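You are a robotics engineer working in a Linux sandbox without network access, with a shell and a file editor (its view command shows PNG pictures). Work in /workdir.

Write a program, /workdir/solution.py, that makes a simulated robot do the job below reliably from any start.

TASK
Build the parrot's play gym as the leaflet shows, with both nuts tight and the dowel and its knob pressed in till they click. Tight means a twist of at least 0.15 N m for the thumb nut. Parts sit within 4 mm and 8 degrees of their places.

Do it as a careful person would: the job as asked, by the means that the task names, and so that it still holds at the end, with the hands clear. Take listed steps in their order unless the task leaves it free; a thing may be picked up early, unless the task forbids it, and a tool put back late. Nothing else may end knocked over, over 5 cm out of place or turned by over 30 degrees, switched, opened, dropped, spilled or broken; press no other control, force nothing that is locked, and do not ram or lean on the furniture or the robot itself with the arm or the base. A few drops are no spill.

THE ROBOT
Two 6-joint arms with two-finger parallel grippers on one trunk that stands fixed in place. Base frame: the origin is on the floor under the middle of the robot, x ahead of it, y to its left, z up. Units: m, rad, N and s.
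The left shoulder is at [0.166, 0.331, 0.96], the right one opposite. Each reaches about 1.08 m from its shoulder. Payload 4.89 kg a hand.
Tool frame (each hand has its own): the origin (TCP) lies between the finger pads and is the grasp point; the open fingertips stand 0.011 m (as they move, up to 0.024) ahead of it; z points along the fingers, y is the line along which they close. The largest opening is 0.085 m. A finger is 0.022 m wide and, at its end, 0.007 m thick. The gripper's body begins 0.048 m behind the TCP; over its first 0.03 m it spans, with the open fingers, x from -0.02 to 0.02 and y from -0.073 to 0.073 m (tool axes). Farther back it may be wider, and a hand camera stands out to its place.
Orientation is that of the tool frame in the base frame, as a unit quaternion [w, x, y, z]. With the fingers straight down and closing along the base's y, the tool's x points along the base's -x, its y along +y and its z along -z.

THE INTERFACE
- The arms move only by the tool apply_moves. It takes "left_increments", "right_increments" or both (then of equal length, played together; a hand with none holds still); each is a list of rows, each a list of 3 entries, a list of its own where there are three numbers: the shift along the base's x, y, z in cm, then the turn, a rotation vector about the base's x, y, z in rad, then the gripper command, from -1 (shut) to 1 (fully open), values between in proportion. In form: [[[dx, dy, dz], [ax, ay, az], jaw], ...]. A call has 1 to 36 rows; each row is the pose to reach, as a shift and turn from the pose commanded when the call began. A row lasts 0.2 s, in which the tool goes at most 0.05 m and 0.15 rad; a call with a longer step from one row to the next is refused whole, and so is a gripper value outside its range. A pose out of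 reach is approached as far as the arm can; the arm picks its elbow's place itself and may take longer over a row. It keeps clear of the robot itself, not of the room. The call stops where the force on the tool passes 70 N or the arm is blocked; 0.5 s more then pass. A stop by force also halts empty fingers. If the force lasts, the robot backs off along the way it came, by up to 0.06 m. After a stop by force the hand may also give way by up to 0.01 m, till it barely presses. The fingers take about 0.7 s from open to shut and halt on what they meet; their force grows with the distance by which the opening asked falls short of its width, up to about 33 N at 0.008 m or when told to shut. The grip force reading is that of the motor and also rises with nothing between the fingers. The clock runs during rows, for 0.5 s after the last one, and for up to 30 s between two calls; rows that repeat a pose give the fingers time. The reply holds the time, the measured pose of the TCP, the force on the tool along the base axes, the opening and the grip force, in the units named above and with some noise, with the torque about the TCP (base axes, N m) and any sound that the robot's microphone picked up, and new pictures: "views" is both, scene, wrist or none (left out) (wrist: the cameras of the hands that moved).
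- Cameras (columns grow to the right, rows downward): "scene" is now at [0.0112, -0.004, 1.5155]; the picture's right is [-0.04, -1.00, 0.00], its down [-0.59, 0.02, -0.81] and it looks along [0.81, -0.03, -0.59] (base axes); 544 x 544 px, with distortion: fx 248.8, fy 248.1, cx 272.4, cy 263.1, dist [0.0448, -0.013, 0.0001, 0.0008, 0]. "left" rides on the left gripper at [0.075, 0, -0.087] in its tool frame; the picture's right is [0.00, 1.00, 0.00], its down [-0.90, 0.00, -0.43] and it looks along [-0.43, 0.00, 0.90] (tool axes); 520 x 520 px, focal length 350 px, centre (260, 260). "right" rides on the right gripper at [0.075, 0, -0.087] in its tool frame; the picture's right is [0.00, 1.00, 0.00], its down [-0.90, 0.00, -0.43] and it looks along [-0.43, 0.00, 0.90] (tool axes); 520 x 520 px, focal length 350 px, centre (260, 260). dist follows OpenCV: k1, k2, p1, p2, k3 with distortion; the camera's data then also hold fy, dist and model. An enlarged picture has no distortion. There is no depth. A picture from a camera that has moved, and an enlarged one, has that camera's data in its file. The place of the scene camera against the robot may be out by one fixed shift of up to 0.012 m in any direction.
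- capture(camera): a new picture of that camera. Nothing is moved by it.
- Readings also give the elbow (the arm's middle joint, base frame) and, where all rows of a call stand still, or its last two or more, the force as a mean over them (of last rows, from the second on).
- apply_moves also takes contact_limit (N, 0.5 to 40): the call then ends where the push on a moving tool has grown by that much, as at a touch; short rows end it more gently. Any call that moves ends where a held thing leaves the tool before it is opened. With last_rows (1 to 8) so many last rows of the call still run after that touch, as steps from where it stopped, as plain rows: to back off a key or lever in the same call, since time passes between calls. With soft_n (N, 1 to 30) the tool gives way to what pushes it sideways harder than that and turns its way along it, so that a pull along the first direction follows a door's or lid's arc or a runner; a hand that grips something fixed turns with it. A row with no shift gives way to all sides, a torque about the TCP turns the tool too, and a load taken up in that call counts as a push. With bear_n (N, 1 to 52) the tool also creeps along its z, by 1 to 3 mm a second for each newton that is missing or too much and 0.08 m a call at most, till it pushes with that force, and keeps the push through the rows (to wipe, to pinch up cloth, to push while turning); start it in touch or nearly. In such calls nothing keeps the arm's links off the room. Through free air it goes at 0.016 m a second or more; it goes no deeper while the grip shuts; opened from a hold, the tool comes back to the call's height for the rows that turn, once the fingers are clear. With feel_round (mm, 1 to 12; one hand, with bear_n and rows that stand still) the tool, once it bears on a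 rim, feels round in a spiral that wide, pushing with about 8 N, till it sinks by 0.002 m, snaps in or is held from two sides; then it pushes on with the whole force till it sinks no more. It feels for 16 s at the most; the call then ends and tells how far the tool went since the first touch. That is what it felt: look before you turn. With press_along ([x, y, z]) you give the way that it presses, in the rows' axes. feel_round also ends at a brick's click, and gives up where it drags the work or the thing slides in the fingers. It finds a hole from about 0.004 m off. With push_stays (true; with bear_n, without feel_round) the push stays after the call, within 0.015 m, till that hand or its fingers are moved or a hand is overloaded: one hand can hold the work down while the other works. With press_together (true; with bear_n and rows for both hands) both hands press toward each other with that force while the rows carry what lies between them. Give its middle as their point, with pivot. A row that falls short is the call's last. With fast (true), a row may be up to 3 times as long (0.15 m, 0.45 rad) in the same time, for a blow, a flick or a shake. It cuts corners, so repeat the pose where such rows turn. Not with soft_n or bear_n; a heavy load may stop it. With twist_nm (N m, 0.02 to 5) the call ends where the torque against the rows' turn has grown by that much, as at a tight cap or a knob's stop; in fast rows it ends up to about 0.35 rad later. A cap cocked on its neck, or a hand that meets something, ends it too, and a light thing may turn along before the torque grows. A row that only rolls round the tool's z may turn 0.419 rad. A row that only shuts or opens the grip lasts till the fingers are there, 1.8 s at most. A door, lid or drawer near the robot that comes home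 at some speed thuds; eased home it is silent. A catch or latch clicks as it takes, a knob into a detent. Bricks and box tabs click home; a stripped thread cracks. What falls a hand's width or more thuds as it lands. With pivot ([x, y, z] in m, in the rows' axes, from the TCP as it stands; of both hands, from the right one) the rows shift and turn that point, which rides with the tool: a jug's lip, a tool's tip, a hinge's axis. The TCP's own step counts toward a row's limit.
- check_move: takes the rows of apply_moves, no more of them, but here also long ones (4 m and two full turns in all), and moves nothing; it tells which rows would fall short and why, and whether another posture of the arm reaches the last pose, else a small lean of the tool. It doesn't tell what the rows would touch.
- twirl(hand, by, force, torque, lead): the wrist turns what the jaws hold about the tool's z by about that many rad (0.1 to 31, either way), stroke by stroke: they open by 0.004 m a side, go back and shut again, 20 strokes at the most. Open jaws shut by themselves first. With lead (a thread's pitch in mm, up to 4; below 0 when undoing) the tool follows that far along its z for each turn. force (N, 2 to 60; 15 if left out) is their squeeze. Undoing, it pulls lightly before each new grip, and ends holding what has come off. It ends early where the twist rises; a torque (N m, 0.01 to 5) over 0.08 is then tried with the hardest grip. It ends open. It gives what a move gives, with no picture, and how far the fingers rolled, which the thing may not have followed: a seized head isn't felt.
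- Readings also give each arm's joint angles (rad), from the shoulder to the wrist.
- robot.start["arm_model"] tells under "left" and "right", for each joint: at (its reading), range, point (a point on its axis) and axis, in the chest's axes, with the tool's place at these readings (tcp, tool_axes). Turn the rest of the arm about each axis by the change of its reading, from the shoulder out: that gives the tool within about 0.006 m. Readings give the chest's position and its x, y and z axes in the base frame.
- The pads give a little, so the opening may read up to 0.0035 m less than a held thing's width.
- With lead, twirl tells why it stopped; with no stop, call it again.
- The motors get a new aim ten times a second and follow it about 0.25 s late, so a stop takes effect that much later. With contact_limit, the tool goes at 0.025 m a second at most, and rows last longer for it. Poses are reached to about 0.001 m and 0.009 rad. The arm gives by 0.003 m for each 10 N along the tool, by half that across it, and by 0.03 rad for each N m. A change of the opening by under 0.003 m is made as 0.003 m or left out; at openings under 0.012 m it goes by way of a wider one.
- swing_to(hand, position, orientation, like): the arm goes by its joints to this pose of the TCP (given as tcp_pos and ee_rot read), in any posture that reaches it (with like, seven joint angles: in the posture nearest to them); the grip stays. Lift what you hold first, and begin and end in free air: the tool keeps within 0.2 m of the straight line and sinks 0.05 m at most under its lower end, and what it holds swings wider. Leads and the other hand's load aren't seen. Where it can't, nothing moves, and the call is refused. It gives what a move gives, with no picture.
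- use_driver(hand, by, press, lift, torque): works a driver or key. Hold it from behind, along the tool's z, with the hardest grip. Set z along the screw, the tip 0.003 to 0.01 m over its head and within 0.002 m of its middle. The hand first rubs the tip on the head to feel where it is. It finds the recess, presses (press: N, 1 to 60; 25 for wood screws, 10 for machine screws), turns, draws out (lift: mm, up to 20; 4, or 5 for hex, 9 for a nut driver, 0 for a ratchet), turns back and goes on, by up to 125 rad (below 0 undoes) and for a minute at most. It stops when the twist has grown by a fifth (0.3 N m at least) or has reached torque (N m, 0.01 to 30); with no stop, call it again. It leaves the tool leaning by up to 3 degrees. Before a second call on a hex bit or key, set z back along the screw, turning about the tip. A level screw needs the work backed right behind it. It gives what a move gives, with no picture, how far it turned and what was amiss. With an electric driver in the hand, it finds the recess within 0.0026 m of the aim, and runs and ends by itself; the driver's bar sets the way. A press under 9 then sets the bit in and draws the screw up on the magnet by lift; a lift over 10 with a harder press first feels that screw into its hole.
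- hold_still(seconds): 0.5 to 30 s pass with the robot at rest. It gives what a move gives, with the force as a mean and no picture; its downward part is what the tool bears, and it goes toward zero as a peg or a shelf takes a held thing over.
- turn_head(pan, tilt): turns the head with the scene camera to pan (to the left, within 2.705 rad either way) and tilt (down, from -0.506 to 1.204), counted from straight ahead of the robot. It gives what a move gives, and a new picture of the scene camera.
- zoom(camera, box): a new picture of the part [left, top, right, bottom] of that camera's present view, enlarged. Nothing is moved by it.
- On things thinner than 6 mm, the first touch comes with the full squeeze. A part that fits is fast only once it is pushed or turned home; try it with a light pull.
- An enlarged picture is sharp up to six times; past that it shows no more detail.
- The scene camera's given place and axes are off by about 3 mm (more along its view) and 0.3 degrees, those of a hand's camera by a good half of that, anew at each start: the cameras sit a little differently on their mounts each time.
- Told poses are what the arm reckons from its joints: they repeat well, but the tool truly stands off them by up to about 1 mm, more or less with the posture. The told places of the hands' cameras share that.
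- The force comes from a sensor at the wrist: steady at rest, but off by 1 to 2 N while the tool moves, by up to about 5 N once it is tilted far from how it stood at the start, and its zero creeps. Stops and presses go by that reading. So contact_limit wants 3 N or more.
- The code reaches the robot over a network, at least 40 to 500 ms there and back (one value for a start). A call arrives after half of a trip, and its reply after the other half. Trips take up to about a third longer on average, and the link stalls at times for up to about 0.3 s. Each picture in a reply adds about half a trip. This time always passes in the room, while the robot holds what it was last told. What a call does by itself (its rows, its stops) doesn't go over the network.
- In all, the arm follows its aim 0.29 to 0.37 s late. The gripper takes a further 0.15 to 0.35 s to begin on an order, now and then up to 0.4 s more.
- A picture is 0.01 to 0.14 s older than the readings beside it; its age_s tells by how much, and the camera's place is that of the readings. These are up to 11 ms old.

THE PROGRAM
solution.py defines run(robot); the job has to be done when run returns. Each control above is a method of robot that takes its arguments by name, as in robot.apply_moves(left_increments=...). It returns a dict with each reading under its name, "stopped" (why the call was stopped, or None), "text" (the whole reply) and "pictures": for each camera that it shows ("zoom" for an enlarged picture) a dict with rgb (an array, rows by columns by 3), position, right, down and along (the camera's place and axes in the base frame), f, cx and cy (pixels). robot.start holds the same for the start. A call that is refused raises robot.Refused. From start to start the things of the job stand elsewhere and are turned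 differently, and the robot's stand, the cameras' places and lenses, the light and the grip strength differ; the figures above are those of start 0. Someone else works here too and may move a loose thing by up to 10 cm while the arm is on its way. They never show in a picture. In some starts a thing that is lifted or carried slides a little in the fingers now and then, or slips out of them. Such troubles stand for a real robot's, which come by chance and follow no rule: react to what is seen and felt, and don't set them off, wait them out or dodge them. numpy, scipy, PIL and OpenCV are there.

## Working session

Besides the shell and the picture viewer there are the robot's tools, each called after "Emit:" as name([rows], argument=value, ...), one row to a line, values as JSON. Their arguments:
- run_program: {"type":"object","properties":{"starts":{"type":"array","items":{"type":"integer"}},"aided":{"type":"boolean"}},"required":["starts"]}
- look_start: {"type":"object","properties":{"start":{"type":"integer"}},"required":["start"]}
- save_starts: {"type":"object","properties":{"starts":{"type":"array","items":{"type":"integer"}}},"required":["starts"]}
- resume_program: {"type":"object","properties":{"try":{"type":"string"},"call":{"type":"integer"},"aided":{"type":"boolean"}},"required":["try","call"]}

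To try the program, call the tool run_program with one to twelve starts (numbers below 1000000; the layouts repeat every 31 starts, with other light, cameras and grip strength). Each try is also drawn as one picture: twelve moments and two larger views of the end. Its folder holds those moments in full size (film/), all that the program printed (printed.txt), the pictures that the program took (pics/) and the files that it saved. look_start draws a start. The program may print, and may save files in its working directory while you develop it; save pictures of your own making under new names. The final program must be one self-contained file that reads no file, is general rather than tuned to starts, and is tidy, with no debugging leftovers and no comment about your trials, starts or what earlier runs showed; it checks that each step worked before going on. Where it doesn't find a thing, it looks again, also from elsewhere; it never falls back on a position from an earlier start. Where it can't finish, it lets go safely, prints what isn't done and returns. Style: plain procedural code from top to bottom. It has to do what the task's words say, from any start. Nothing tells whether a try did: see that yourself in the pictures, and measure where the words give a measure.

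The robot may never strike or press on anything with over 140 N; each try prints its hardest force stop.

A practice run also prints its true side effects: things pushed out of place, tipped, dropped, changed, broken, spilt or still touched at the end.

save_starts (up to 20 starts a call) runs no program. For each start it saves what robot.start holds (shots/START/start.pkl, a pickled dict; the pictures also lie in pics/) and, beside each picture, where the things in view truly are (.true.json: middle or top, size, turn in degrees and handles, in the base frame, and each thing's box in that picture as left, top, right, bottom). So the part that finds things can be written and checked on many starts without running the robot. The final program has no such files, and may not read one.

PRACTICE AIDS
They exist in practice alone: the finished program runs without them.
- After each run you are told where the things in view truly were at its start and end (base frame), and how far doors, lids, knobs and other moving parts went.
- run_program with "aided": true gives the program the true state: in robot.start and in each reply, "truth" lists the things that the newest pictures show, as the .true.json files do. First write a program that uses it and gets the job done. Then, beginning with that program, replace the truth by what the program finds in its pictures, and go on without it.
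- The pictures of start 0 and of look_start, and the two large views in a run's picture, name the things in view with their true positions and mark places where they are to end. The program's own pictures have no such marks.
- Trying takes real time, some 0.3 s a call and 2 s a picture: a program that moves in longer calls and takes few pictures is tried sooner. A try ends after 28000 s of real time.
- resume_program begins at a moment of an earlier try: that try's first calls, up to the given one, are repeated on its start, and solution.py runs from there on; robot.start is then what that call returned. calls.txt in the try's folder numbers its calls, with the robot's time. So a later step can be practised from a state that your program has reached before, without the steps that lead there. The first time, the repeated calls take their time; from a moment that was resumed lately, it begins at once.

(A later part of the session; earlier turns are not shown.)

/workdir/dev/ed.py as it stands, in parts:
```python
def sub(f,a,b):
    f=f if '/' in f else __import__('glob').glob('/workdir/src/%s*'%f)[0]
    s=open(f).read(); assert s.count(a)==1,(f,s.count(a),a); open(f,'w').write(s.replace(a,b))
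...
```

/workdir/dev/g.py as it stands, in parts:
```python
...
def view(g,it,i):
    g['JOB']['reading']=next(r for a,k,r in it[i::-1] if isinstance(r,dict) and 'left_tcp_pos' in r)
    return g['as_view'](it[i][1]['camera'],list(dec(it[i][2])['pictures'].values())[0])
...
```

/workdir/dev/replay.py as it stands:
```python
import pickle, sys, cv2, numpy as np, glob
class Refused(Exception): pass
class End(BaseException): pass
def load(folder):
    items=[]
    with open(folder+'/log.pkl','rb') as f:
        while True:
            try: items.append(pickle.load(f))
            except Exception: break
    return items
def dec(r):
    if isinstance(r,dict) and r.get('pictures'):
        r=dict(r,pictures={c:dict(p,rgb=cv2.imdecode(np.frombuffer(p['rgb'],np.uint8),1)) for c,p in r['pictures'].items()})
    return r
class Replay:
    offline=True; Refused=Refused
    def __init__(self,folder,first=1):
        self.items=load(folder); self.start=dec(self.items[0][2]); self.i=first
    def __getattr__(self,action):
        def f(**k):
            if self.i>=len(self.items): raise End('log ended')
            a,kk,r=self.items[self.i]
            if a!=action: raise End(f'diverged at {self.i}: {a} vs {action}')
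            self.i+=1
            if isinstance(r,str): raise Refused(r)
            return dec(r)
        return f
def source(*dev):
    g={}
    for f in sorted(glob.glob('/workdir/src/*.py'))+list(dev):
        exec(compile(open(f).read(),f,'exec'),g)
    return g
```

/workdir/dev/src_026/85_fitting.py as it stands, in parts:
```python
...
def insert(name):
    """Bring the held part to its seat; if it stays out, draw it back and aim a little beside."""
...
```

```bash
cd /workdir; cat src/60_survey.py
```

```text
# ---------------------------------------------------------------- the first look round

def add_thing(name, kind_name, colour, shape=None, **more):
    THINGS[name] = dict(kind=kind_name, colour=colour, shape=shape or shapes()[kind_name], T=None, last=None,
                        hand=None, on="rack" if name in RACK_PLACES else None, done=False, fast=False, doubt=False,
                        sought=False, **more)


def set_up(robot):
    JOB.clear()
    THINGS.clear()
    start = robot.start
    JOB.update({"robot": robot, "reading": start, "lens": start["pictures"], "table": TABLE_GUESS, "table tint": {},
                "correction": {camera: np.eye(4) for camera in CAMERAS}, "right end": -2.0, "clicked": False,
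                "free force": {}})
    JOB["aim"] = {hand: tool(hand) for hand in HANDS}
    JOB["jaw"] = {hand: FULL_OPENING for hand in HANDS}
    JOB["mount"] = {hand: inverse(tool(hand)) @ told_pose(start["pictures"][hand]) for hand in HANDS}
    add_thing("base", "base", "wood")
    for name, kind_name, colour, seat, mates, entry in leaflet_steps():
        add_thing(name, kind_name, colour, seat=pose((seat + BASE_TOP * Z) * MM), mates=mates, entry=entry * MM,
                  stop=STOPS.get(kind_name, 0) * MM)
    add_thing("rack", "rack", "wood", loaded("rack", {name: in_rack(name) for name in RACK_PLACES}))


def largest_patch(mask):
    """The corners of the convex hull of the mask's largest patch, or None."""
    mask = cv2.morphologyEx(mask.astype(np.uint8), cv2.MORPH_OPEN, np.ones((3, 3)))
    patches = cv2.findContours(mask, cv2.RETR_EXTERNAL, cv2.CHAIN_APPROX_SIMPLE)[0]
    return cv2.convexHull(max(patches, key=cv2.contourArea)) if patches else None


def find_table():
    """Find the table top's outline and the leaflet; returns a view of all of it."""
    view = look("scene", box((0.5, 1.4), (-0.8, 0.8), [JOB["table"]]))
    top = painted(view, "table", 0.12) & (tints(view)[1] > -0.7)
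    hull = largest_patch(cv2.morphologyEx(top.astype(np.uint8), cv2.MORPH_CLOSE, np.ones((5, 5))))
    if hull is None:
        raise Mishap("no table is in sight")
    JOB["table outline"] = on_level(view, hull[:, 0], JOB["table"])[:, :2].astype(np.float32)
    JOB["right end"] = JOB["table outline"][:, 1].min() - 0.15
    find_leaflet(view)
    return view


def find_leaflet(view):
    """Enter the leaflet, and the room behind it where its stand is, as a thing to keep clear of."""
    corners = project(view, np.c_[JOB["table outline"], np.full(len(JOB["table outline"]), JOB["table"])])[0]
    over_table = cv2.fillConvexPoly(np.zeros(view["rgb"].shape[:2], np.uint8), corners.astype(np.int32), 1)
    paper = painted(view, "white") & (cv2.erode(over_table, np.ones((11, 11))) > 0)
    hull = largest_patch(cv2.morphologyEx(paper.astype(np.uint8), cv2.MORPH_CLOSE, np.ones((7, 7))))
    if hull is None or cv2.contourArea(hull) < 300:
        return
    spots = on_level(view, hull[:, 0], JOB["table"])
    feet = np.array([spots[(spots @ [2, s, 0]).argmin()] for s in (1, -1)])
    across = unit(feet[1] - feet[0])
    back = np.cross(across, Z)
    T = frame(back, across, Z, feet.mean(0))
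    half = np.linalg.norm(feet[1] - feet[0]) / MM / 2 + 8
    add_thing("leaflet", "leaflet", "white", make_shape(
        [slab([(-6, 0), (-6, 8), (150, 275), (260, 275), (260, 0)], (-half, half), [0, 2, 1])], spacing=50, mesh=15))
    THINGS["leaflet"]["T"] = T


def table_tiles():
    """Enlarged scene pictures that cover the table between them."""
    low, high = JOB["table outline"].min(0), JOB["table outline"].max(0)
    for y in np.linspace(low[1] + 0.24, high[1] - 0.24, 3):
        yield look("scene", box((low[0], high[0] - 0.15), (y - 0.24, y + 0.24), [JOB["table"]]))


def find_board(name, overview):
    """Find the base or the rack, first roughly and then in an enlarged picture."""
    board = THINGS[name]
    for view in itertools.chain([overview], table_tiles()):
        T = likeliest(find_in(view, name))[0]
        if T is not None:
            close = look("scene", apply(T, box((-0.14, 0.14), (-0.18, 0.18), (0, 0.15 if name == "rack" else 0))))
            T, score = likeliest(find_in(close, name))
            if score > 0.3:
                board["T"] = T
                return close
    raise Mishap(f"the {name} is not to be seen")


def in_rack(name):
    return pose(np.array([*RACK_PLACES[name], RACK_TOP]) * MM)


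def rack_pose(name):
    return THINGS["rack"]["T"] @ in_rack(name)


def loaded(name, places):
    """A board and the parts that stand on it, at these poses in its frame, as one shape."""
    return make_shape([corners / MM for corners in shapes()[name]["corners"]]
                      + [apply(T, corners) / MM for part, T in places.items() for corners in THINGS[part]["shape"]["corners"]],
                      spacing=4, mesh=10)


def calibrate(views):
    """Fit the base's pose and the cameras' true seats to pictures of the base from several sides.

    Each arm may stand a little off its told places, and each picture a little off that again."""
    base, others = THINGS["base"], solids(["base"])
    base_moves = MOVES[[0, 1, 2, 5]]
    camera_trust = [[2 * MM] * 3 + [0.003] * 3 + [0.7 * MM] * 3] * 2 + [[10 * MM] * 3 + [0.005] * 3 + [MM] * 3]
    trust = np.r_[[0.1] * 4, np.ravel(camera_trust), [0.3 * MM] * 3 * len(views)]
    amounts, start = np.zeros(len(trust)), base["T"]
    for reach in (4, 2.5, 1.5, 1, 0.7, 0.5):
        terms = []
        for k, view in enumerate(views):
            first, seat, own = reach == 4, 4 + 9 * CAMERAS.index(view["camera"]), 31 + 3 * k
            edges = outline(base["shape"], view["base"] if first else base["T"], view, others)
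            offsets, sure, slack = edge_terms(view, edges, reach)
            rates = np.zeros((len(offsets), len(trust)))
            rates[:, :4] = edge_rates(view, edges, base_moves, start[:3, 3])
            rates[:, seat:seat + 6] = -edge_rates(view, edges, np.kron(np.eye(2), view["T"][:3, :3].T), view["T"][:3, 3])
            rates[:, seat + 6:seat + 9] = rates[:, own:own + 3] = -rates[:, :3]
            if first:
                offsets = offsets + rates[:, :4] @ [*(view["base"] - start)[:3, 3], turn_between(start, view["base"])[2]]
            terms.append((rates, offsets, sure * (0.02 if view["camera"] == "scene" else 0.2), slack * (10 if first else 1)))
        amounts += robust_step(*map(np.concatenate, zip(*terms)), trust, amounts)[0]
        base["T"] = moved(start, base_moves, amounts[:4], start[:3, 3])
        cameras = dict(zip(CAMERAS, amounts[4:31].reshape(3, 3, 3)))
        JOB["correction"] = {camera: pose(shift, turn) for camera, (shift, turn, _) in cameras.items()}
        for view, own_shift in zip(views, amounts[31:].reshape(-1, 3)):
            view["T"] = shifted(view["told"] @ JOB["correction"][view["camera"]], cameras[view["camera"]][2] + own_shift)
    JOB["table"] = base["T"][2, 3]


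def view_base(hand):
    """Pictures of the base's near part, with the hand turned several ways."""
    side, base, views = 1 if hand == "left" else -1, THINGS["base"], []
    for yaw, pitch, distance in ((-60, 0, 0.26), (30, 10, 0.2), (130, -25, 0.26), (-20, 15, 0.16)):
        target = apply(base["T"], np.array([-40, 60 * side, BASE_TOP]) * MM)
        bearing = np.degrees(np.arctan2(target[1] - 0.42 * side, target[0] - 0.06))
        for farther in (0, 0.04, 0.08, 0.12, 0.18):
            T = drawn_in(hand, viewpoint(hand, target, distance + farther, bearing + yaw * side, pitch))
            if in_reach(hand, T) and hand_room(hand, T, FULL_OPENING, solids(), 0.04) >= 0.04 and route(hand, T):
                travel(hand, T)
                view = look(hand)
                T = search(base["shape"], [base["T"]], view, FLAT_MOVES, [0.034, 0.034, 0.004], 2 * MM, solids(["base"]))
                if T:
                    view["base"], share, _ = refine(base["shape"], T[0], [view], MOVES[[0, 1, 2, 5]], solids(["base"]),
                                                    reaches=(4, 2.5, 1.5, 1))
                    views += [view] * bool(share > 0.4)
                break
    return views


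def learn_cameras(overview):
    """Learn from the base how the cameras truly sit; False if it wasn't made out or was moved meanwhile."""
    base = THINGS["base"]
    base["T"] = THINGS["rack"]["T"] = None
    first = find_board("base", overview)
    first["base"] = base["T"]
    find_board("rack", overview)
    views = [view_base(hand) for hand in HANDS[::-1]]
    park("left")
    T, score = likeness("base", base["T"], look("scene", apply(base["T"], base["shape"]["cloud"])))
    if min(map(len, views)) < 2 or score < 0.3 or farthest(base["shape"], T, base["T"]) > MM:
        return False
    calibrate([first] + views[0] + views[1])
    return True


def survey():
    """Find the table, the boards and the parts, and learn how the cameras truly sit."""
    for hand in HANDS:
        above = shifted(tool(hand), Z * max(0.0, PARKED[hand][2, 3] - tool(hand)[2, 3]))
        glide(hand, line(tool(hand), above) + sweep(hand, above, PARKED[hand]))
    JOB["lens"] = dict(JOB["lens"], scene=call("turn_head", pan=0.0, tilt=0.72)["pictures"]["scene"])
    if not any(learn_cameras(find_table()) for _ in range(3)):
        raise Mishap("the hands' cameras do not make out the base")
    rack = THINGS["rack"]
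    rack["T"] = None
    find_board("rack", find_table())
    rack["shape"] = shapes()["rack"]
    for name in RACK_PLACES:
        THINGS[name]["T"] = rack_pose(name)
    JOB["tiles"] = list(table_tiles())
    for name in ORDER:
        if THINGS[name]["T"] is None:
            T, score = likeliest([fit for view in JOB["tiles"] for fit in find_in(view, name)])
            THINGS[name]["T"] = T if score > SURE else None
    for name in ORDER:
        if THINGS[name]["T"] is None:
            locate(name, JOB["tiles"])
    nuts = [THINGS["left nut"], THINGS["right nut"]]
    if all(nut["T"] is not None for nut in nuts) and nuts[0]["T"][1, 3] < nuts[1]["T"][1, 3]:
        nuts[0]["T"], nuts[1]["T"] = nuts[1]["T"], nuts[0]["T"]
```

```bash
cd /workdir; cat dev/rec.py; cat dev/x.py; cat dev/trace.py; cat dev/t_steps.py; cat dev/tr.sh; ls dev; dmesg 2>/dev/null | tail -5; cat /sys/fs/cgroup/memory.events 2>/dev/null
```

```text
import pickle as _pk, time as _tm, traceback as _tb, os as _os
np.set_printoptions(precision=4, suppress=True, linewidth=170)
class _Rec:
    """Records every call so that a try can be replayed offline."""
    def __init__(self, robot):
        self._r = robot; self.start = robot.start; self.Refused = robot.Refused; self.n = 0
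        self._f = None if type(robot).__name__ == "Replay" else open("log.pkl", "wb")
        self._put(("start", {}, robot.start))
    def _put(self, item):
        if self._f:
            a, k, r = item
            if isinstance(r, dict) and r.get("pictures"):
                r = dict(r, pictures={c: dict(p, rgb=cv2.imencode(".png", p["rgb"])[1].tobytes()) for c, p in r["pictures"].items()})
            _pk.dump((a, k, r), self._f); self._f.flush()
    def __getattr__(self, action):
        def f(**k):
            try:
                r = getattr(self._r, action)(**k)
            except self.Refused as e:
                self._put((action, k, "REFUSED " + str(e))); raise
            self.n += 1
            self._put((action, k, r)); return r
        return f
def _p(T):
    return "None" if T is None else "(%.1f %.1f %.1f y%.1f l%.1f)" % (*(T[:3, 3] * 1000), heading(T), lean(T))
import sys; sys.path.insert(0,'dev')
from replay import *
def env(ck,*dev):
    g={'_CFG':{}}
    for f in sorted(glob.glob('/workdir/src/*.py'))+['dev/rec.py','dev/trace.py',*dev]: exec(compile(open(f).read(),f,'exec'),g)
    things,job,n=pickle.load(open(ck,'rb'))
    folder=ck.split('/ck/')[0]; it=load(folder)
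    for t in things.values():
        if t['kind'] in g['shapes'](): t['shape']=g['shapes']()[t['kind']]
    g['THINGS'].update(things); g['JOB'].update(job)
    g['JOB']['reading']=next(r for a,k,r in it[n::-1] if isinstance(r,dict) and 'left_tcp_pos' in r)
    g['JOB']['robot']=g['_Rec'](Replay(folder,n+1)); g['JOB']['n0']=job.get('n0',0)+n
    g['it']=it
    return g
def overlay(g,view,items,box=None,k=3,others=()):
    im=cv2.resize(view['rgb'][...,::-1].copy(),None,fx=k,fy=k,interpolation=cv2.INTER_CUBIC)
    for (shape,T),col in zip(items,[(255,0,255),(0,255,255),(255,255,0),(0,0,255)]*5):
        for p in g['outline'](shape,T,view,others)['pixels']: cv2.circle(im,tuple(np.round((p*k+(k-1)/2)*16).astype(int)),14,col,-1,cv2.LINE_AA,4)
    if view['camera']!='scene': im=im[::-1,::-1]
    if box: x,y,w,h=box; im=im[y*k:(y+h)*k,x*k:(x+w)*k]
    return im.copy()
def view_of(g,n,n0=0):
    it=g['it']; i=n-n0
    g['JOB']['reading']=next(r for a,k,r in it[i::-1] if isinstance(r,dict) and 'left_tcp_pos' in r)
    return g['as_view'](it[i][1]['camera'],list(dec(it[i][2])['pictures'].values())[0])
import json as _js
_CFG = _js.load(open("/workdir/dev/cfg.json")) if "_CFG" not in globals() else _CFG
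_LOG = None
def _say(*a):
    global _LOG
    line = "[%d %.0fs] " % (JOB["robot"].n + JOB.get("n0", 0), JOB["reading"]["time_s"]) + " ".join(str(x) for x in a)
    if type(JOB["robot"]._r).__name__ == "Replay":
        print(line); return
    if _LOG is None:
        _LOG = open("trace.txt", "w"); open("cfg_used.json", "w").write(_js.dumps(_CFG))
    _LOG.write(line + "\n"); _LOG.flush()
def _d(A, B):
    """B against A: shift mm, turn deg"""
    return "d(%.1f %.1f %.1f | %.1f %.1f %.1f)" % (*((B[:3, 3] - A[:3, 3]) * 1000), *np.degrees(turn_between(A, B)))
def _desc(hand, T):
    f = T[:3, 2]
    return "t%.0f a%.0f %s s%.3f" % (np.degrees(np.arccos(min(1, -f[2]))), np.degrees(np.arctan2(f[1], f[0])), 'over' if T[2, 0] > 0.05 else 'undr', posture(hand, T)['stretch'])
def _wrap(name, after, before=None):
    if name not in globals(): return
    f = globals()[name]
    def g(*a, **k):
        s = before(*a, **k) if before else None
        try:
            r = f(*a, **k)
        except Mishap as e:
            if not getattr(e, "told", False):
                e.told = True; _say("MISHAP in", name, e)
            raise
        if after: after(r, s, *a, **k)
        return r
    globals()[name] = g
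def _save(tag):
    if type(JOB["robot"]._r).__name__ == "Replay": return
    _os.makedirs("ck", exist_ok=True)
    _pk.dump((THINGS, {k: v for k, v in JOB.items() if k not in ("robot", "reading")}, JOB["robot"].n), open("ck/%d.pkl" % (JOB["robot"].n + JOB.get("n0", 0)), "wb"))
    _say("== checkpoint", tag)
def _plan(p, s, name, *a, **k):
    _say("plan", name, None if p is None else "%s c%.1f %s -> %s %s grip %s (%.0fs)" % (p["hand"], p["cost"], _desc(p["hand"], p["take"]), _desc(p["hand"], p["leave"]), "" if p["final"] else "STAGE" + _p(p["target"]["T"]), ((inverse(p["target"]["T"]) @ p["leave"])[:3, 3] * 1000).round(), _tm.process_time() - s))
_wrap("plan_move", lambda p, s, *a, **k: JOB.get("quiet") or _plan(p, s, *a, **k), lambda *a, **k: _tm.process_time())
_wrap("fetch_early", lambda p, s, name: JOB.pop("quiet"), lambda name: JOB.update(quiet=True))
_wrap("take", None, lambda name, plan: JOB.get("quiet") and _plan(plan, _tm.process_time(), "EARLY " + name))
_wrap("plan_askew", lambda p, s, name: _say("plan ASKEW", name, p and p["source"]["gap"]))
_wrap("see_top", lambda r, s, name: _say(" top off", name, (1000 * r).round(1)))
_wrap("has_moved", lambda r, s, name, tiles: r and _say(" has moved", name, _true(name)))
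_wrap("thread_on", lambda r, s, hand, name: _say(" threaded", r, "calls", JOB["robot"].n - s, _force(hand), "short %.1f of %.1f" % (1000 * short_of_seat(name), 1000 * THINGS[name]["entry"])), lambda *a: JOB["robot"].n)
_wrap("sight", lambda r, s, view, name: _say(" sight", name, r, _d(s, THINGS[name]["T"]), _true(name)), lambda view, name: THINGS[name]["T"])
_NM = {'base': 'play gym base', 'post': 'perch post', 'perch': 'long perch', 'side': 'ladder side', 'cup': 'feed cup', 'nut': 'thumb nut'}
def _true(name):
    """believed less true (aided tries)"""
    t = THINGS[name]
    if not JOB.get("truth") or t["T"] is None: return ""
    c = [u for u in JOB["truth"] if u["name"] == _NM.get(t["kind"]) or (t["kind"] not in _NM and (t["colour"] in u["name"] or t["kind"] in ("dowel", "knob")) and (t["kind"] in u["name"] or t["kind"] == "hexagon"))]
    if not c: return "true?"
    m = apply(t["T"], t["shape"]["middle"])
    u = min(c, key=lambda u: np.linalg.norm(m - u["centre"]))
    return "ERR(%.1f %.1f %.1f t%s)" % (*((m - u["centre"]) * 1000), u["tilt"])
_LAST = {}
_wrap("likeliest", lambda r, s, fits: _LAST.update(fits=fits))
_wrap("likeness", lambda r, s, name, *a, **k: _LAST.setdefault("like", []).append((name, *r)))
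_wrap("fit_in_hand", lambda r, s, view, name: _say(" in hand", " ".join("%.2f" % f[1] for f in _LAST["fits"]), _d(s, THINGS[name]["T"]), _true(name)), lambda view, name: view["tool"] @ THINGS[name]["in_hand"])
_wrap("fit_base", lambda r, s, *a: (not r or gap_between(s, THINGS["base"]["T"]) > 0.02) and _say(" base", r, _d(s, THINGS["base"]["T"]), _true("base")), lambda *a: THINGS["base"]["T"])
_wrap("fit_mate", lambda r, s, view, name, *a, **k: (gap_between(s, THINGS[name]["T"]) > 0.07 or name == 'dowel' and s is not THINGS[name]['T']) and _say(" mate", name, _d(s, THINGS[name]["T"]), "lean %.2f" % lean(THINGS[name]["T"])), lambda view, name, *a, **k: THINGS[name]["T"])
def _force(hand): return "F%s T%s o%.1f" % (reading(hand, "wrist_force").round(1), reading(hand, "wrist_torque").round(2), reading(hand, "opening") * 1000)
_wrap("lower", lambda r, s, hand, name, *a: _say(" lower short %.1f" % (r * 1000), "dF", (reading(hand, "wrist_force") - s).round(1), "stopped" if JOB["reading"]["stopped"] else "-"), lambda hand, *a: reading(hand, "wrist_force"))
_wrap("take", lambda r, s, name, plan: _say(" take", r, _force(plan["hand"])))
def _insp(r, s, view, name):
    fits = [f[1:] for f in _LAST["like"]]
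    T, sc = max(fits, key=lambda f: f[1] + 0.05 * (f is fits[0]))
    _say(" inspect", name, r, "%.2f (rival %.2f)" % (sc, max([0] + [f[1] for f in fits if abs(f[0][2, 3] - T[2, 3]) > 0.002])), _d(seat_pose(name), T), _true(name))
_wrap("inspect", _insp, lambda *a: _LAST.update(like=[]))
def _m(name, T): return "None" if T is None else "(%.0f %.0f %.0f y%.0f l%.0f)" % (*(apply(T, THINGS[name]["shape"]["middle"]) * 1000), heading(T), lean(T))
_wrap("confirm", lambda r, s, name, guesses, first: _say(" confirm", first["camera"], [_m(name, T) for T in guesses], "->", _m(name, r[0]), "%.2f" % r[1], "flat", ["%.2f" % f[1] for f in _LAST["fits"][:len(guesses)]]))
_wrap("take_stock", lambda r, s: _say(" stock"), lambda: _LAST.update(like=[]))
_wrap("plan_shift", lambda p, s, name, *a: _plan(p, s, "SHIFT " + name), lambda *a: _tm.process_time())
_wrap("learn_cameras", lambda r, s, *a: _say("cameras", r, _true("base")))
_wrap("bear_down", lambda r, s, hand, force, *a, **k: _say(" bear", force, k, _d(s, tool(hand)), _force(hand), "short %.1f" % (1000 * short_of_seat(held_by(hand))) if held_by(hand) else ""), lambda hand, *a, **k: tool(hand))
_wrap("tighten", lambda r, s, hand, name: _say(" tight", r, "after %d calls" % (JOB["robot"].n - s), _force(hand), "short %.1f" % (1000 * short_of_seat(name))), lambda *a: JOB["robot"].n)
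_wrap("locate", lambda r, s, name, *a: _say(" locate", name, r, _m(name, THINGS[name]["T"]), THINGS[name]["on"], _true(name)))
_wrap("locate_board", lambda r, s, name: _say(" locate board", name, _p(THINGS[name]["T"]), _true(name)))
_wrap("slide_base", lambda r, s, c: s is not THINGS["base"]["T"] and _say(" drawn near", _d(s, THINGS["base"]["T"]), _true("base"), "%.3f" % remoteness(THINGS["base"]["T"])), lambda c: THINGS["base"]["T"])
_wrap("feel_along", lambda r, s, hand, poses, limit: limit == 25 and _say(" drag", r, _force(hand)))
_wrap("build_in", None, lambda name: _save(name))
_wrap("take_stock", None, lambda: any(t["T"] is None or t["doubt"] for t in THINGS.values()) and _save("stock"))
for _n in ("advance", "travel", "glide", "play", "insert", "lay_down", "line_up", "make_fast", "fetch", "put_aside"): _wrap(_n, None)
_call0 = call
def call(action, **k):
    r = _call0(action, **k)
    if r.get("truth"): JOB["truth"] = r["truth"]["things"] if isinstance(r["truth"], dict) else r["truth"]
    extra = [l for l in r.get("text", "").split("\n") if not l.startswith(("left_", "right_", "time_s", "chest", "head pan", "taken", "left joints", "right joints", "truth")) and "as much as was asked" not in l and l != r.get("stopped")]
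    if extra and action not in ("capture", "zoom", "turn_head"): _say("  text:", " / ".join(extra)[:300])
    if r.get("stopped") and "asked" not in r["stopped"]: _say("  STOP", r["stopped"])
    return r
def _begin(robot):
    """Set up, from a checkpoint if the config names one; True if resumed."""
    robot = _Rec(robot)
    if not _CFG.get("load"):
        _set_up0(robot); return False
    things, job, n = _pk.load(open(_CFG["load"], "rb"))
    THINGS.clear(); THINGS.update(things); JOB.clear(); JOB.update(job)
    for t in THINGS.values():
        if t["kind"] in shapes(): t["shape"] = shapes()[t["kind"]]
    JOB.setdefault("clicked", False); JOB.setdefault("free force", {})
    for name, kind_name, colour, seat, mates, entry in leaflet_steps():
        THINGS[name].update(seat=pose((seat + BASE_TOP * Z) * MM), mates=mates, entry=entry * MM, stop=STOPS.get(kind_name, 0) * MM)
    JOB.update(robot=robot, n0=n + job.get("n0", 0), reading=robot.start)
    if "left_tcp_pos" not in robot.start: call("hold_still", seconds=0.5)
    return True
_set_up0 = set_up

def _sj(r, s, hand, opening):
    if s is not None: _say("  twist drop %.2f" % (s - reading(hand, "wrist_torque")[2]))
_wrap("set_jaw", _sj, lambda hand, opening: reading(hand, "wrist_torque")[2] if JOB.pop("twisted", None) and opening > 0 else None)
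_play0 = play
def play(hand, poses, **k):
    r = _play0(hand, poses, **k)
    if r and "twist_nm" in k: JOB["twisted"] = True
    return r

# ---- faults on purpose, to practise the recovery
_travel0 = travel
def travel(hand, goal):
    name = held_by(hand)
    if name is None or not _CFG.get("drop") or goal is PARKED[hand] or THINGS[name].get("dropped"): return _travel0(hand, goal)
    rng = JOB.setdefault("rng", np.random.default_rng([_CFG.get("seed", 0), int(abs(JOB["robot"].start["left_tcp_pos"][0]) * 1e4)]))
    THINGS[name]["dropped"] = True
    if rng.random() > _CFG["drop"].get(THINGS[name]["kind"], _CFG["drop"].get("*", 0)): return _travel0(hand, goal)
    park(other(hand))
    poses = route(hand, goal)
    if poses is None: return _travel0(hand, goal)
    k = int(rng.integers(0, max(1, min(len(poses), 33) - 2)))
    aim = tool(hand); wide = float(np.clip(2 * (THINGS[name]["width"] + 0.012) / FULL_OPENING - 1, -1, 1))
    part = (poses + poses[-1:] * 4)[:k + 4]
    rows = [[(100 * (T[:3, 3] - aim[:3, 3])).tolist(), turn_between(aim, T).tolist(), -1.0 if i < k else wide] for i, T in enumerate(part)]
    call("apply_moves", **{hand + "_increments": rows[:36]})
    JOB["aim"][hand] = tool(hand)
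    _say("DROP", name, "row %d of %d" % (k, len(poses)), _m(name, tool(hand) @ THINGS[name]["in_hand"]))
    set_jaw(hand, 0.0)
    return _travel0(hand, goal)
_run0, _build_in0 = run, build_in
def set_up(robot): _set_up0(robot)
_GROUPS = [ORDER[:5], ORDER[5:11], ORDER[11:18], ORDER[18:19], ORDER[19:]]
def build_in(name):
    if name == _CFG.get("until"): return False
    if name in _CFG.get("skip", []):
        ORDER.remove(name); return True
    if _build_in0(name): return True
    _say("GAVE UP", name); _save(name); print("gave up", name)
    if not _CFG.get("drop"): return False
    if THINGS[name]["hand"]: put_aside(name)
    group = next(g for g in _GROUPS if name in g)
    for n in group[group.index(name):]:
        if n in ORDER: ORDER.remove(n)
    return True
def run(robot):
    try:
        _run0(_Rec(robot))
    except Exception:
        print(_tb.format_exc()[-600:])
globals().update(_CFG.get("set", {}))
#!/bin/bash
# tr.sh run start [from-pattern] : trace in short
cut -c1-190 runs/$1_start$2/trace.txt | grep -v -e "take True" -e "== checkpoint" -e "sank and bears" | awk -v p="${3:-.}" '$0~p{f=1} f'
a.png
a.py
b.png
build.py
cal1.pkl
calviews.py
cfg.json
col1.py
col2.py
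d1.py
d2.py
drop.py
dry.py
dry2.py
e1.py
e2.py
e3.py
e4.py
e5.py
ed.py
ev_hand.py
ev_survey.py
fail_13_12.pkl
fail_13_19.pkl
fail_13_22.pkl
fail_13_24.pkl
fail_13_28.pkl
fail_13_31.pkl
fail_13_35.pkl
fail_13_38.pkl
fail_13_46.pkl
fail_13_50.pkl
fail_13_51.pkl
fail_13_52.pkl
fail_13_60.pkl
fail_13_7.pkl
fail_14_0.pkl
fail_14_28.pkl
fail_14_51.pkl
fail_14_56.pkl
fail_14_58.pkl
fail_14_63.pkl
fing.py
g.py
g1.py
g2.py
geofit.py
geofit2.py
grab.py
head.py
jumps.py
leaf.pkl
lib0.py
m1.png
m1.py
m2.py
mont.py
pic.py
rec.py
replay.py
seatmap.py
showfail.py
src_016
src_018
src_020
src_022
src_024
src_025
src_026
stat_in.py
t1.py
t2.py
t_aim.py
t_base.py
t_board.py
t_hand.py
t_lean.py
t_mate.py
t_nut.py
t_route.py
t_sight.py
t_steps.py
t_surv2.py
t_survey.py
t_x.py
tint.py
top.py
tr.sh
trace.py
truth.py
unused.py
wall.py
why.py
x.py
```

```bash
cd /workdir; cat src/30_vision.py src/50_finding.py
```

```text
# ---------------------------------------------------------------- fitting shapes to pictures

def project(view, points):
    """Pixels and depths of points."""
    p = (np.asarray(points, float) - view["T"][:3, 3]) @ view["T"][:3, :3]
    depth = np.maximum(p[..., 2], 1e-3)
    return p[..., :2] / depth[..., None] * view["f"] + view["centre"], depth


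def on_level(view, pixels, z):
    """Where the rays through these pixels meet the level z."""
    xy = (np.asarray(pixels, float) - view["centre"]) / view["f"]
    rays = np.concatenate([xy, np.ones_like(xy[..., :1])], -1) @ view["T"][:3, :3].T
    return view["T"][:3, 3] + rays * ((z - view["T"][2, 3]) / np.minimum(rays[..., 2], -1e-3))[..., None]


def in_sight(view, points, others, margin=4):
    """Which points lie in the picture with none of the other solids before them."""
    pixels, _ = project(view, points)
    height, width = view["rgb"].shape[:2]
    seen = ((pixels > margin) & (pixels < [width - margin, height - margin])).all(1)
    eye = view["T"][:3, 3]
    for shape, T, grow in list(others) + view["before"]:
        middle = apply(T, shape["middle"])
        ray = points - eye
        share = np.clip(ray @ (middle - eye) / (ray * ray).sum(1), 0, 1)
        near = seen & (np.linalg.norm(eye + share[:, None] * ray - middle, axis=1) < shape["size"] + grow)
        if near.any():
            back = inverse(T)
            seen[near] = ~hidden(shape, apply(back, points[near]), apply(back, eye), grow=grow)
    return seen


def outline(shape, T, view, others=()):
    """The shape's edges as the view should show them: points, pixels, normals, and which are its rim."""
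    eye = apply(inverse(T), view["T"][:3, 3])
    to_eye = unit(eye - shape["points"])
    front_a, front_b = [(shape[face] * to_eye).sum(1) for face in ("face_a", "face_b")]
    rim = (front_a > 0) != (front_b > 0)
    keep = rim | (~shape["smooth"] & (np.minimum(front_a, front_b) > 0.12) & (shape["radius"] == 0))
    across = unit(np.cross(shape["tangent"], to_eye))
    across *= np.where((across * (shape["face_a"] + shape["face_b"])).sum(1) < 0, -1, 1)[:, None]
    keep &= np.abs((shape["tangent"] * to_eye).sum(1)) < 0.97
    points = (shape["points"] + shape["radius"][:, None] * across)[keep]
    clear = ~hidden(shape, points, eye, shape["owner"][keep], -0.1 * MM)
    points = apply(T, points)
    clear &= in_sight(view, points, others)
    points = points[clear]
    pixels, depth = project(view, points)
    run = unit(project(view, points + 1e-4 * shape["tangent"][keep][clear] @ T[:3, :3].T)[0] - pixels)
    return dict(points=points, pixels=pixels, normals=run[:, ::-1] * [1, -1], scale=view["f"] / depth,
                rim=(rim & (shape["owner"] >= 0))[keep][clear])


def contrast(change, colour):
    """A change of colour as it counts for an edge: shade counts less than hue."""
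    level = np.linalg.norm(colour, axis=-1, keepdims=True) + 1e-3
    shade = (change * colour).sum(-1, keepdims=True) * colour / level ** 2
    return (0.5 * shade + 1.6 * (change - shade)) / (level + 40)


def blurred(view, sigma):
    key = ("blur", max(0.7, round(sigma * 2) / 2))
    if key not in view:
        view[key] = cv2.GaussianBlur(view["rgb"].astype(np.float32), (0, 0), key[1])
    return view[key], key[1]


def edge_offsets(view, edges, reach):
    """For each edge sample: how far along its normal (m) the picture's edge lies, and how sure that is."""
    if not len(edges["points"]):
        return np.zeros(0), np.zeros(0)
    scale = np.median(edges["scale"])
    image, sigma = blurred(view, min(0.2 * reach * scale, 2.5))
    half = max(reach * scale, 2.0)
    steps = np.arange(-int(half * 2) - 3, int(half * 2) + 4) * 0.5
    line = edges["pixels"][:, None] + steps[None, :, None] * edges["normals"][:, None]
    side = (edges["normals"][:, ::-1] * [1, -1])[:, None] * max(1.0, 0.6 * MM * scale)
    profile = sum(cv2.remap(image, (line + k * side).astype(np.float32), None, cv2.INTER_LINEAR,
                            borderMode=cv2.BORDER_REPLICATE) for k in (-1, 0, 1)) / 3
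    colour = profile.mean(1, keepdims=True)
    strength = np.linalg.norm(contrast(profile[:, 4:] - profile[:, :-4], colour), axis=2) * np.hypot(sigma, 1.3)
    left, mid, right = strength[:, :-2], strength[:, 1:-1], strength[:, 2:]
    steps = steps[3:-3]
    worth = np.where((mid >= left) & (mid > right), mid, 0) * np.exp(-0.5 * (steps / half) ** 2)
    rows, best = np.arange(len(worth)), worth.argmax(1)
    a, b, c = left[rows, best], mid[rows, best], right[rows, best]
    offset = steps[best] + 0.25 * (a - c) / np.minimum(a - 2 * b + c, -1e-9)
    sure = np.clip((worth[rows, best] - 0.015) / 0.05, 0, 1)
    return np.where(sure > 0, offset, 0) / edges["scale"], sure


def pixel_rates(view, points, moves, about):
    """How the points' pixels run with each move (a shift and a turn about a point)."""
    start = project(view, points)[0]
    return np.stack([project(view, points + 1e-5 * (move[:3] + np.cross(move[3:], points - about)))[0] - start
                     for move in moves], -1) / 1e-5


def moved(T, moves, amounts, about):
    total = amounts @ moves
    return shifted(turned(T, total[3:], about), total[:3])


def edge_rates(view, edges, moves, about):
    """How far each edge sample runs along its normal with each move."""
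    return np.einsum("ni,nik->nk", edges["normals"] / edges["scale"][:, None],
                     pixel_rates(view, edges["points"], moves, about))


def edge_terms(view, edges, reach):
    """The offsets of the picture's edges within a reach (mm), their weights and their slack."""
    offsets, sure = edge_offsets(view, edges, reach * MM)
    return offsets, sure * np.where(edges["rim"], 1, 0.7), np.maximum(0.35 * reach * MM, 0.7 / edges["scale"])


def robust_step(rates, offsets, sure, slack, trust, amounts):
    """The step that best explains the offsets, strays counting little; and which of them it explains."""
    step = np.zeros(len(trust))
    for _ in range(6):
        weight = sure / (1 + ((offsets - rates @ step) / slack) ** 2) ** 2 / (0.8 * MM) ** 2
        step = np.linalg.solve(rates.T @ (weight[:, None] * rates) + np.diag(trust ** -2.0),
                               rates.T @ (weight * offsets) - amounts / trust ** 2)
    return step, (sure > 0.2) & (np.abs(offsets - rates @ step) < np.maximum(0.5 * MM, 1.5 * slack))


def refine(shape, start, views, moves, others=(), trust=None, reaches=(2.0, 1.2, 0.7, 0.5), guess=None):
    """Slide the shape along the moves, from its start or from a guess, till its edges lie on the pictures'.

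    trust gives, for each move, how far (m or rad) the start is expected to be out.
    Returns the pose, the share of its edges that were found, and how many were looked for."""
    T, about = start if guess is None else guess, apply(start, shape["middle"])
    amounts = np.linalg.lstsq(moves.T, np.r_[apply(T, shape["middle"]) - about, turn_between(start, T)], rcond=None)[0]
    trust = np.full(len(moves), 0.2) if trust is None else np.asarray(trust)
    for reach in reaches:
        outlines = [(view, outline(shape, T, view, others)) for view in views]
        if sum(len(edges["points"]) for _, edges in outlines) < 8:
            return T, 0.0, 0
        terms = [(edge_rates(view, edges, moves, about), *edge_terms(view, edges, reach)) for view, edges in outlines]
        step, hits = robust_step(*map(np.concatenate, zip(*terms)), trust, amounts)
        amounts += step
        T = moved(start, moves, amounts, about)
    return T, hits.mean(), len(hits)


def edge_maps(view, sigma):
    """How strongly each pixel looks like an edge, for eight directions."""
    key = ("edges", max(1.0, round(sigma * 2) / 2))
    if key not in view:
        image, fine = blurred(view, 0.5 * key[1])
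        gx, gy = [contrast(cv2.Sobel(image, -1, k, 1 - k) / 4, image) * np.hypot(fine, 1.3) for k in (1, 0)]
        xx, xy, yy = (gx * gx).sum(2), (gx * gy).sum(2), (gy * gy).sum(2)
        angles = np.arange(8) * np.pi / 8
        power = [np.sqrt(np.abs(np.cos(a) ** 2 * xx + np.sin(2 * a) * xy + np.sin(a) ** 2 * yy)) for a in angles]
        view[key] = np.array([cv2.GaussianBlur(np.clip((power[k] - 1.5 * power[k - 4]) / 0.09, 0, 1)
                                               .astype(np.float32), (0, 0), 0.6 * key[1]) for k in range(8)])
    return view[key]


def search(shape, guesses, view, moves, spans, step, others=(), keep=3):
    """The best poses among the guesses, each tried on a grid of moves (spans and step in m)."""
    levers = [1.0 if np.any(move[:3]) else shape["size"] for move in moves]
    axes = [np.arange(-np.ceil(s / step), np.ceil(s / step) + 1) * step / l for s, l in zip(spans, levers)]
    grid = np.stack(np.meshgrid(*axes, indexing="ij"), -1).reshape(-1, len(moves))
    results = []
    for T in guesses:
        edges = outline(shape, T, view, others)
        if len(edges["points"]) < 8:
            continue
        few = np.linspace(0, len(edges["points"]) - 1, min(len(edges["points"]), 160)).astype(int)
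        about = apply(T, shape["middle"])
        maps = edge_maps(view, step * view["f"] / project(view, about)[1])
        rates = pixel_rates(view, edges["points"][few], moves, about).astype(np.float32)
        spots = (edges["pixels"][few, :, None] + 0.5 + rates @ grid.T.astype(np.float32)).astype(int)
        way = np.round(np.arctan2(*edges["normals"][few].T[::-1]) * 8 / np.pi).astype(int) % 8
        score = maps[way[:, None], spots[:, 1].clip(0, maps.shape[1] - 1),
                     spots[:, 0].clip(0, maps.shape[2] - 1)].sum(0) / (len(few) + 10)
        for _ in range(1 + (keep - 1) // len(guesses)):
            best = grid[score.argmax()]
            results.append((score.max(), moved(T, moves, best, about)))
            score[np.linalg.norm((grid - best) * levers, axis=1) < 2.5 * step] = 0
    return [T for _, T in sorted(results, key=lambda r: -r[0])[:keep]]


# ---------------------------------------------------------------- taking pictures

TINTS = {"table": (0, 0), "wood": (0.37, -0.17), "red": (1.1, 0.07), "yellow": (0.33, -0.66), "green": (-0.3, -0.35),
         "blue": (-0.16, 0.62), "purple": (0.52, 0.68), "orange": (0.76, -0.45),
         "grey": (0.19, 0.12)}       # log(red / green) and log(blue / green), less those of the table top


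def told_pose(picture):
    axes = np.c_[picture["right"], picture["down"], picture["along"]]
    return pose(picture["position"], Rotation.from_matrix(axes).as_rotvec())


def as_view(camera, picture):
    view = dict(camera=camera, rgb=picture["rgb"], f=picture["f"], told=told_pose(picture), before=[],
                centre=np.array([picture["cx"], picture["cy"]]) - 0.5)
    view["T"] = view["told"] @ JOB["correction"][camera]
    if camera in HANDS:
        view["tool"] = view["told"] @ inverse(JOB["mount"][camera])
        pads, body = hand_shapes(in_mm(reading(camera, "opening")), False)
        view["before"] = [(pads, view["tool"], 1.2 * MM), (body, view["tool"], 1.5 * MM)]
    return view


def lens(camera, T=None):
    """The camera's whole view, without a picture; for a hand's camera, as from the tool pose T."""
    picture = JOB["lens"][camera]
    view = as_view(camera, picture)
    if camera in HANDS:
        T = tool(camera) if T is None else T
        view.update(T=T @ JOB["mount"][camera] @ JOB["correction"][camera],
                    before=[(shape, T, grow) for shape, _, grow in view["before"]])
    return view


def look(camera, points=None, margin=0.012):
    """A picture of these points, enlarged as far as they allow."""
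    whole = lens(camera)
    size = whole["rgb"].shape[0]
    if points is None:
        return as_view(camera, call("capture", camera=camera)["pictures"][camera])
    pixels, depth = project(whole, points)
    pad = margin * whole["f"] / np.median(depth)
    low, high = np.clip(pixels.min(0) - pad, 0, size), np.clip(pixels.max(0) + pad, 0, size)
    width = int(np.clip((high - low).max(), size / 5.5, size - 2))
    left, top = np.clip((low + high - width) / 2, 0, size - width).astype(int).tolist()
    return as_view(camera, call("zoom", camera=camera, box=[left, top, left + width, top + width])["pictures"]["zoom"])


def viewpoint(hand, target, distance, yaw, pitch):
    """The tool pose from which the hand's camera has the target just clear of the fingers."""
    T = pointing((0, 0, 0), yaw, pitch)
    return shifted(T, target - apply(T @ JOB["mount"][hand], distance * unit([0, -0.12, 1])))


def tints(view):
    """The index into TINTS of each pixel, and its brightness against the table's."""
    if "tints" not in view:
        logs = np.log(blurred(view, 0.7)[0] + 4)
        values = np.dstack([logs[..., 0] - logs[..., 1], logs[..., 2] - logs[..., 1], logs.max(2)])
        green = (values[..., 0] < -0.08) & (values[..., 0] > -0.4) & (values[..., 1] < 0.03) & (values[..., 1] > -0.3)
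        if green.mean() > 0.12 or view["camera"] not in JOB["table tint"]:
            JOB["table tint"][view["camera"]] = np.median(values[green], 0) if green.any() else [-0.2, -0.13, 4.55]
        values -= JOB["table tint"][view["camera"]]
        apart = np.stack([np.hypot(values[..., 0] - a, values[..., 1] - b) for a, b in TINTS.values()])
        view["tints"], view["off tint"] = (apart.argmin(0), values[..., 2]), apart.min(0)
    return view["tints"]


def painted(view, colour, within=9.0):
    """Which pixels have this colour."""
    index, light = tints(view)
    mask = index == list(TINTS).index("grey" if colour in ("white", "steel") else colour)
    mask &= view["off tint"] < within
    if colour == "white":
        return mask & (light > 0.3)
    return mask & (light > -0.75) if colour == "steel" else mask


def silhouette(view, shape, T):
    mask = np.zeros(view["rgb"].shape[:2], np.uint8)
    for corners in shape["corners"]:
        pixels, depth = project(view, apply(T, corners))
        if depth.min() > 0.02:
            cv2.fillConvexPoly(mask, cv2.convexHull(np.round(pixels).astype(np.int32)), 1)
    return mask > 0


def colour_share(view, thing, T, others):
    """How much of the thing is in sight at this pose, and how much of that has its colour."""
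    points = apply(T, 0.85 * thing["shape"]["skin"] + 0.15 * thing["shape"]["cores"])
    points = points[::1 + len(points) // 300]
    seen = in_sight(view, points, others)
    if not seen.any():
        return 0.0, 0.0
    u, v = np.round(project(view, points[seen])[0]).astype(int).T
    return seen.mean(), painted(view, thing["colour"])[v, u].mean()


# ---------------------------------------------------------------- finding things

def resting(thing, upright_only=False):
    """The ways in which the thing can lie on a level at the origin, with the turn that repeats each."""
    ways = []
    for T, period in KINDS[thing["kind"]]["rests"][:1 if upright_only else None]:
        cloud = apply(T, thing["shape"]["cloud"])
        ways.append((shifted(T, [*-(cloud.min(0) + cloud.max(0))[:2] / 2, -cloud[:, 2].min()]), period))
    return ways


def level_under(points):
    """The height of the table, or of the board that lies on it, at these places."""
    level = np.full(np.shape(points)[:-1], JOB["table"])
    for board in map(THINGS.get, BOARDS):
        if board["T"] is not None:
            high = shapes()[board["kind"]]["high"]
            over = (np.abs(apply(inverse(board["T"]), points)[..., :2]) < high[:2]).all(-1)
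            level = np.where(over, JOB["table"] + high[2], level)
    return level


def level_moves(thing, T):
    """The moves on a level that change how the thing looks."""
    return MOVES[:2] if len(KINDS[thing["kind"]]["turns"]) == ROUND and abs(T[2, 2]) > 0.996 else FLAT_MOVES


def likeness(name, T, view, moves=None, trust=None):
    """Fit the thing from this pose; returns the pose and how well the picture bears it out (0 to 1)."""
    thing, others = THINGS[name], solids([name])
    others = [solid for solid in others if solid[0]["size"] > 0.06
              or np.linalg.norm(apply(solid[1], solid[0]["middle"]) - apply(T, thing["shape"]["middle"])) > 0.012]
    T, share, count = refine(thing["shape"], T, [view], level_moves(thing, T) if moves is None else moves, others, trust)
    in_view, coloured = colour_share(view, thing, T, others)
    if count < 15 or in_view < 0.2:
        return T, 0.0
    return T, share * min(1.0, coloured / KINDS[thing["kind"]]["tinted"]) * min(1.0, 0.6 + in_view)


def fit_near(name, T, view):
    """The likeliest pose on the level within a few millimetres of T, the nearer the likelier, and its likeness."""
    shape, moves = THINGS[name]["shape"], level_moves(THINGS[name], T)
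    starts = [T] + search(shape, [T], view, moves, (0.006, 0.006, 0.003), MM, solids([name]))
    return max((likeness(name, start, view) for start in starts), key=lambda fit: fit[1] - 12 * farthest(shape, fit[0], T))


def patches(view, name):
    """The largest patches of pixels that have the thing's colour and that nothing else accounts for."""
    thing = THINGS[name]
    mask = painted(view, thing["colour"])
    for other_name, known in THINGS.items():
        alike = known["colour"] == thing["colour"] or known["kind"] in ("leaflet", "cup", "nut")
        if other_name != name and known["T"] is not None and alike:
            covered = cv2.dilate(silhouette(view, known["shape"], known["T"]).astype(np.uint8), np.ones((7, 7))) > 0
            if thing["last"] is not None and other_name in BOARDS:
                covered &= ~view.get("changed", covered)
            mask = mask & ~covered
    mask = cv2.morphologyEx(mask.astype(np.uint8), cv2.MORPH_OPEN, np.ones((3, 3)))
    _, labels, stats, _ = cv2.connectedComponentsWithStats(cv2.morphologyEx(mask, cv2.MORPH_CLOSE, np.ones((5, 5))))
    return [np.argwhere(labels == label)[:, ::-1] for label in 1 + np.argsort(-stats[1:, 4])[:8]]


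def find_in(view, name):
    """Search the whole view for a thing; returns the likeliest pose and its likeness for each patch and way to rest."""
    thing, others, found = THINGS[name], solids([name]), []
    shape = thing["shape"]
    for pixels in patches(view, name):
        level = level_under(on_level(view, pixels.mean(0), JOB["table"] + 0.025))
        for rest, period in resting(thing, thing["last"] is None):
            spots = on_level(view, pixels, level + apply(rest, shape["middle"])[2])
            middle = (spots.min(0) + spots.max(0)) / 2
            scale = view["f"] / project(view, middle)[1]
            if not on_table(middle) or len(pixels) < 0.12 * KINDS[thing["kind"]]["area"] * (scale * MM) ** 2:
                continue
            extent = np.ptp(spots, axis=0)[:2] / 2
            spans = np.minimum(np.abs(extent.max() - shape["size"]) + 0.15 * shape["size"] + 0.008, 0.2) * np.ones(2)
            step = float(np.clip(shape["size"] / 25, 1.5 * MM, 4 * MM))
            yaws = np.arange(0, period, np.degrees(2 * step / shape["size"])) if period else [0]
            guesses = [pose([*middle[:2], level]) @ spin(Z, yaw) @ rest for yaw in yaws]
            fits = [likeness(name, refine(shape, T, [view], FLAT_MOVES, others, reaches=(2 * step / MM, step / MM))[0], view)
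                    for T in search(shape, guesses, view, MOVES[:2], spans, step, others)]
            found += [likeliest(fits)]
    return found


def likeliest(fits):
    """The best of some (pose, likeness) pairs."""
    return max(fits, key=lambda fit: fit[1], default=(None, 0.0))


def on_table(point, margin=0.0):
    return cv2.pointPolygonTest(JOB["table outline"], (float(point[0]), float(point[1])), True) > margin
```

```bash
cd /workdir; cat dev/replay.py; cat > dev/mem.py <<'E'
import sys,resource,time; sys.path.insert(0,'dev')
from replay import *
g={'_CFG':{}}
for f in sorted(glob.glob('/workdir/src/*.py'))+['dev/rec.py']: exec(compile(open(f).read(),f,'exec'),g)
def rss(): return resource.getrusage(resource.RUSAGE_SELF).ru_maxrss/1024
R=Replay(sys.argv[1])
print('start',rss())
for n in ('find_in','calibrate','find_table','view_base','plan_move','take_stock'):
    def w(f,n=n):
        def h(*a,**k):
            m=rss(); t=time.process_time(); r=f(*a,**k)
            if rss()>m+5: print(n,[x for x in a if isinstance(x,str)],'%.0f -> %.0f  %.1fs'%(m,rss(),time.process_time()-t),flush=True)
            return r
        return h
    g[n]=w(g[n])
g['set_up'](g['_Rec'](R))
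try: g['survey']()
except BaseException as e: print('end',repr(e)[:200])
print(rss(), time.process_time())
E
OMP_NUM_THREADS=1 python dev/mem.py runs/026_start40
```

```text
import pickle, sys, cv2, numpy as np, glob
class Refused(Exception): pass
class End(BaseException): pass
def load(folder):
    items=[]
    with open(folder+'/log.pkl','rb') as f:
        while True:
            try: items.append(pickle.load(f))
            except Exception: break
    return items
def dec(r):
    if isinstance(r,dict) and r.get('pictures'):
        r=dict(r,pictures={c:dict(p,rgb=cv2.imdecode(np.frombuffer(p['rgb'],np.uint8),1)) for c,p in r['pictures'].items()})
    return r
class Replay:
    offline=True; Refused=Refused
    def __init__(self,folder,first=1):
        self.items=load(folder); self.start=dec(self.items[0][2]); self.i=first
    def __getattr__(self,action):
        def f(**k):
            if self.i>=len(self.items): raise End('log ended')
            a,kk,r=self.items[self.i]
            if a!=action: raise End(f'diverged at {self.i}: {a} vs {action}')
            self.i+=1
            if isinstance(r,str): raise Refused(r)
            return dec(r)
        return f
def source(*dev):
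    g={}
    for f in sorted(glob.glob('/workdir/src/*.py'))+list(dev):
        exec(compile(open(f).read(),f,'exec'),g)
    return g
start 92.046875
find_table [] 127 -> 148  0.1s
find_in ['base'] 148 -> 178  2.1s
find_in ['base'] 178 -> 206  1.2s
find_in ['rack'] 206 -> 223  3.8s
find_in ['rack'] 223 -> 249  1.6s
view_base ['right'] 249 -> 293  1.5s
view_base ['left'] 293 -> 364  1.6s
find_in ['left nut'] 365 -> 474  0.6s
find_in ['right nut'] 474 -> 505  0.3s
find_in ['back cup'] 505 -> 602  0.6s
end End('log ended')
607.40625 30.768609825
```

```bash
cd /workdir; cat dev/ed.py; cat > /tmp/e.py <<'E'
import sys; sys.path.insert(0,'dev')
from ed import *
sub('30','''        view[key] = np.array([cv2.GaussianBlur(np.clip((power[k] - 1.5 * power[k - 4]) / 0.09, 0, 1)
                                               .astype(np.float32), (0, 0), 0.6 * key[1]) for k in range(8)])
''','''        clear = [np.clip((power[k] - 1.5 * power[k - 4]) / 0.09, 0, 1).astype(np.float32) for k in range(8)]
        view[key] = np.array([255 * cv2.GaussianBlur(one, (0, 0), 0.6 * key[1]) + 0.49 for one in clear]).astype(np.uint8)
''')
sub('30','''        spots = (edges["pixels"][few, :, None] + 0.5 + rates @ grid.T.astype(np.float32)).astype(int)
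        way = np.round(np.arctan2(*edges["normals"][few].T[::-1]) * 8 / np.pi).astype(int) % 8
        score = maps[way[:, None], spots[:, 1].clip(0, maps.shape[1] - 1),
                     spots[:, 0].clip(0, maps.shape[2] - 1)].sum(0) / (len(few) + 10)
''','''        way = np.round(np.arctan2(*edges["normals"][few].T[::-1]) * 8 / np.pi).astype(int) % 8
        sums = []
        for batch in np.array_split(grid.astype(np.float32), 1 + len(grid) // 1000):
            spots = (edges["pixels"][few, :, None] + 0.5 + rates @ batch.T).astype(int).clip(0, maps.shape[1] - 1)
            sums.append(maps[way[:, None], spots[:, 1], spots[:, 0]].sum(0))
        score = np.concatenate(sums) / (len(few) + 10)
''')
sub('30','"""How strongly each pixel looks like an edge, for eight directions."""','"""How strongly (0 to 255) each pixel looks like an edge, for eight directions."""')
E
python /tmp/e.py; OMP_NUM_THREADS=1 python dev/mem.py runs/026_start40; python - <<'E'
import sys; sys.path.insert(0,'/workdir/dev')
from replay import *
it=load('/workdir/runs/026_start40')
print({(a,c):p['rgb'].shape for a,k,r in it if isinstance(r,dict) for c,p in dec(r).get('pictures',{}).items()})
E
```

```text
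def sub(f,a,b):
    f=f if '/' in f else __import__('glob').glob('/workdir/src/%s*'%f)[0]
    s=open(f).read(); assert s.count(a)==1,(f,s.count(a),a); open(f,'w').write(s.replace(a,b))
def redef(f,name,text):
    """replace the top-level function"""
    import re
    f=f if '/' in f else __import__('glob').glob('/workdir/src/%s*'%f)[0]
    s=open(f).read(); m=re.search(r'^def %s\(.*?(?=^(?:def |@|# ---|[A-Z_]+ =)|\Z)'%name,s,re.S|re.M); assert m,name
    open(f,'w').write(s[:m.start()]+(text.strip('\n')+'\n\n\n' if text.strip() else '')+s[m.end():])
start 91.9296875
find_table [] 127 -> 148  0.1s
find_in ['base'] 148 -> 187  2.4s
find_in ['base'] 187 -> 209  1.0s
find_in ['rack'] 209 -> 219  3.0s
find_in ['rack'] 219 -> 236  1.8s
view_base ['right'] 236 -> 247  1.6s
view_base ['left'] 247 -> 295  1.3s
end End('log ended')
297.74609375 29.980978777
{('start', 'scene'): (544, 544, 3), ('start', 'right'): (520, 520, 3), ('start', 'left'): (520, 520, 3), ('turn_head', 'scene'): (544, 544, 3), ('zoom', 'zoom'): (544, 544, 3), ('capture', 'right'): (520, 520, 3), ('capture', 'left'): (520, 520, 3)}
```

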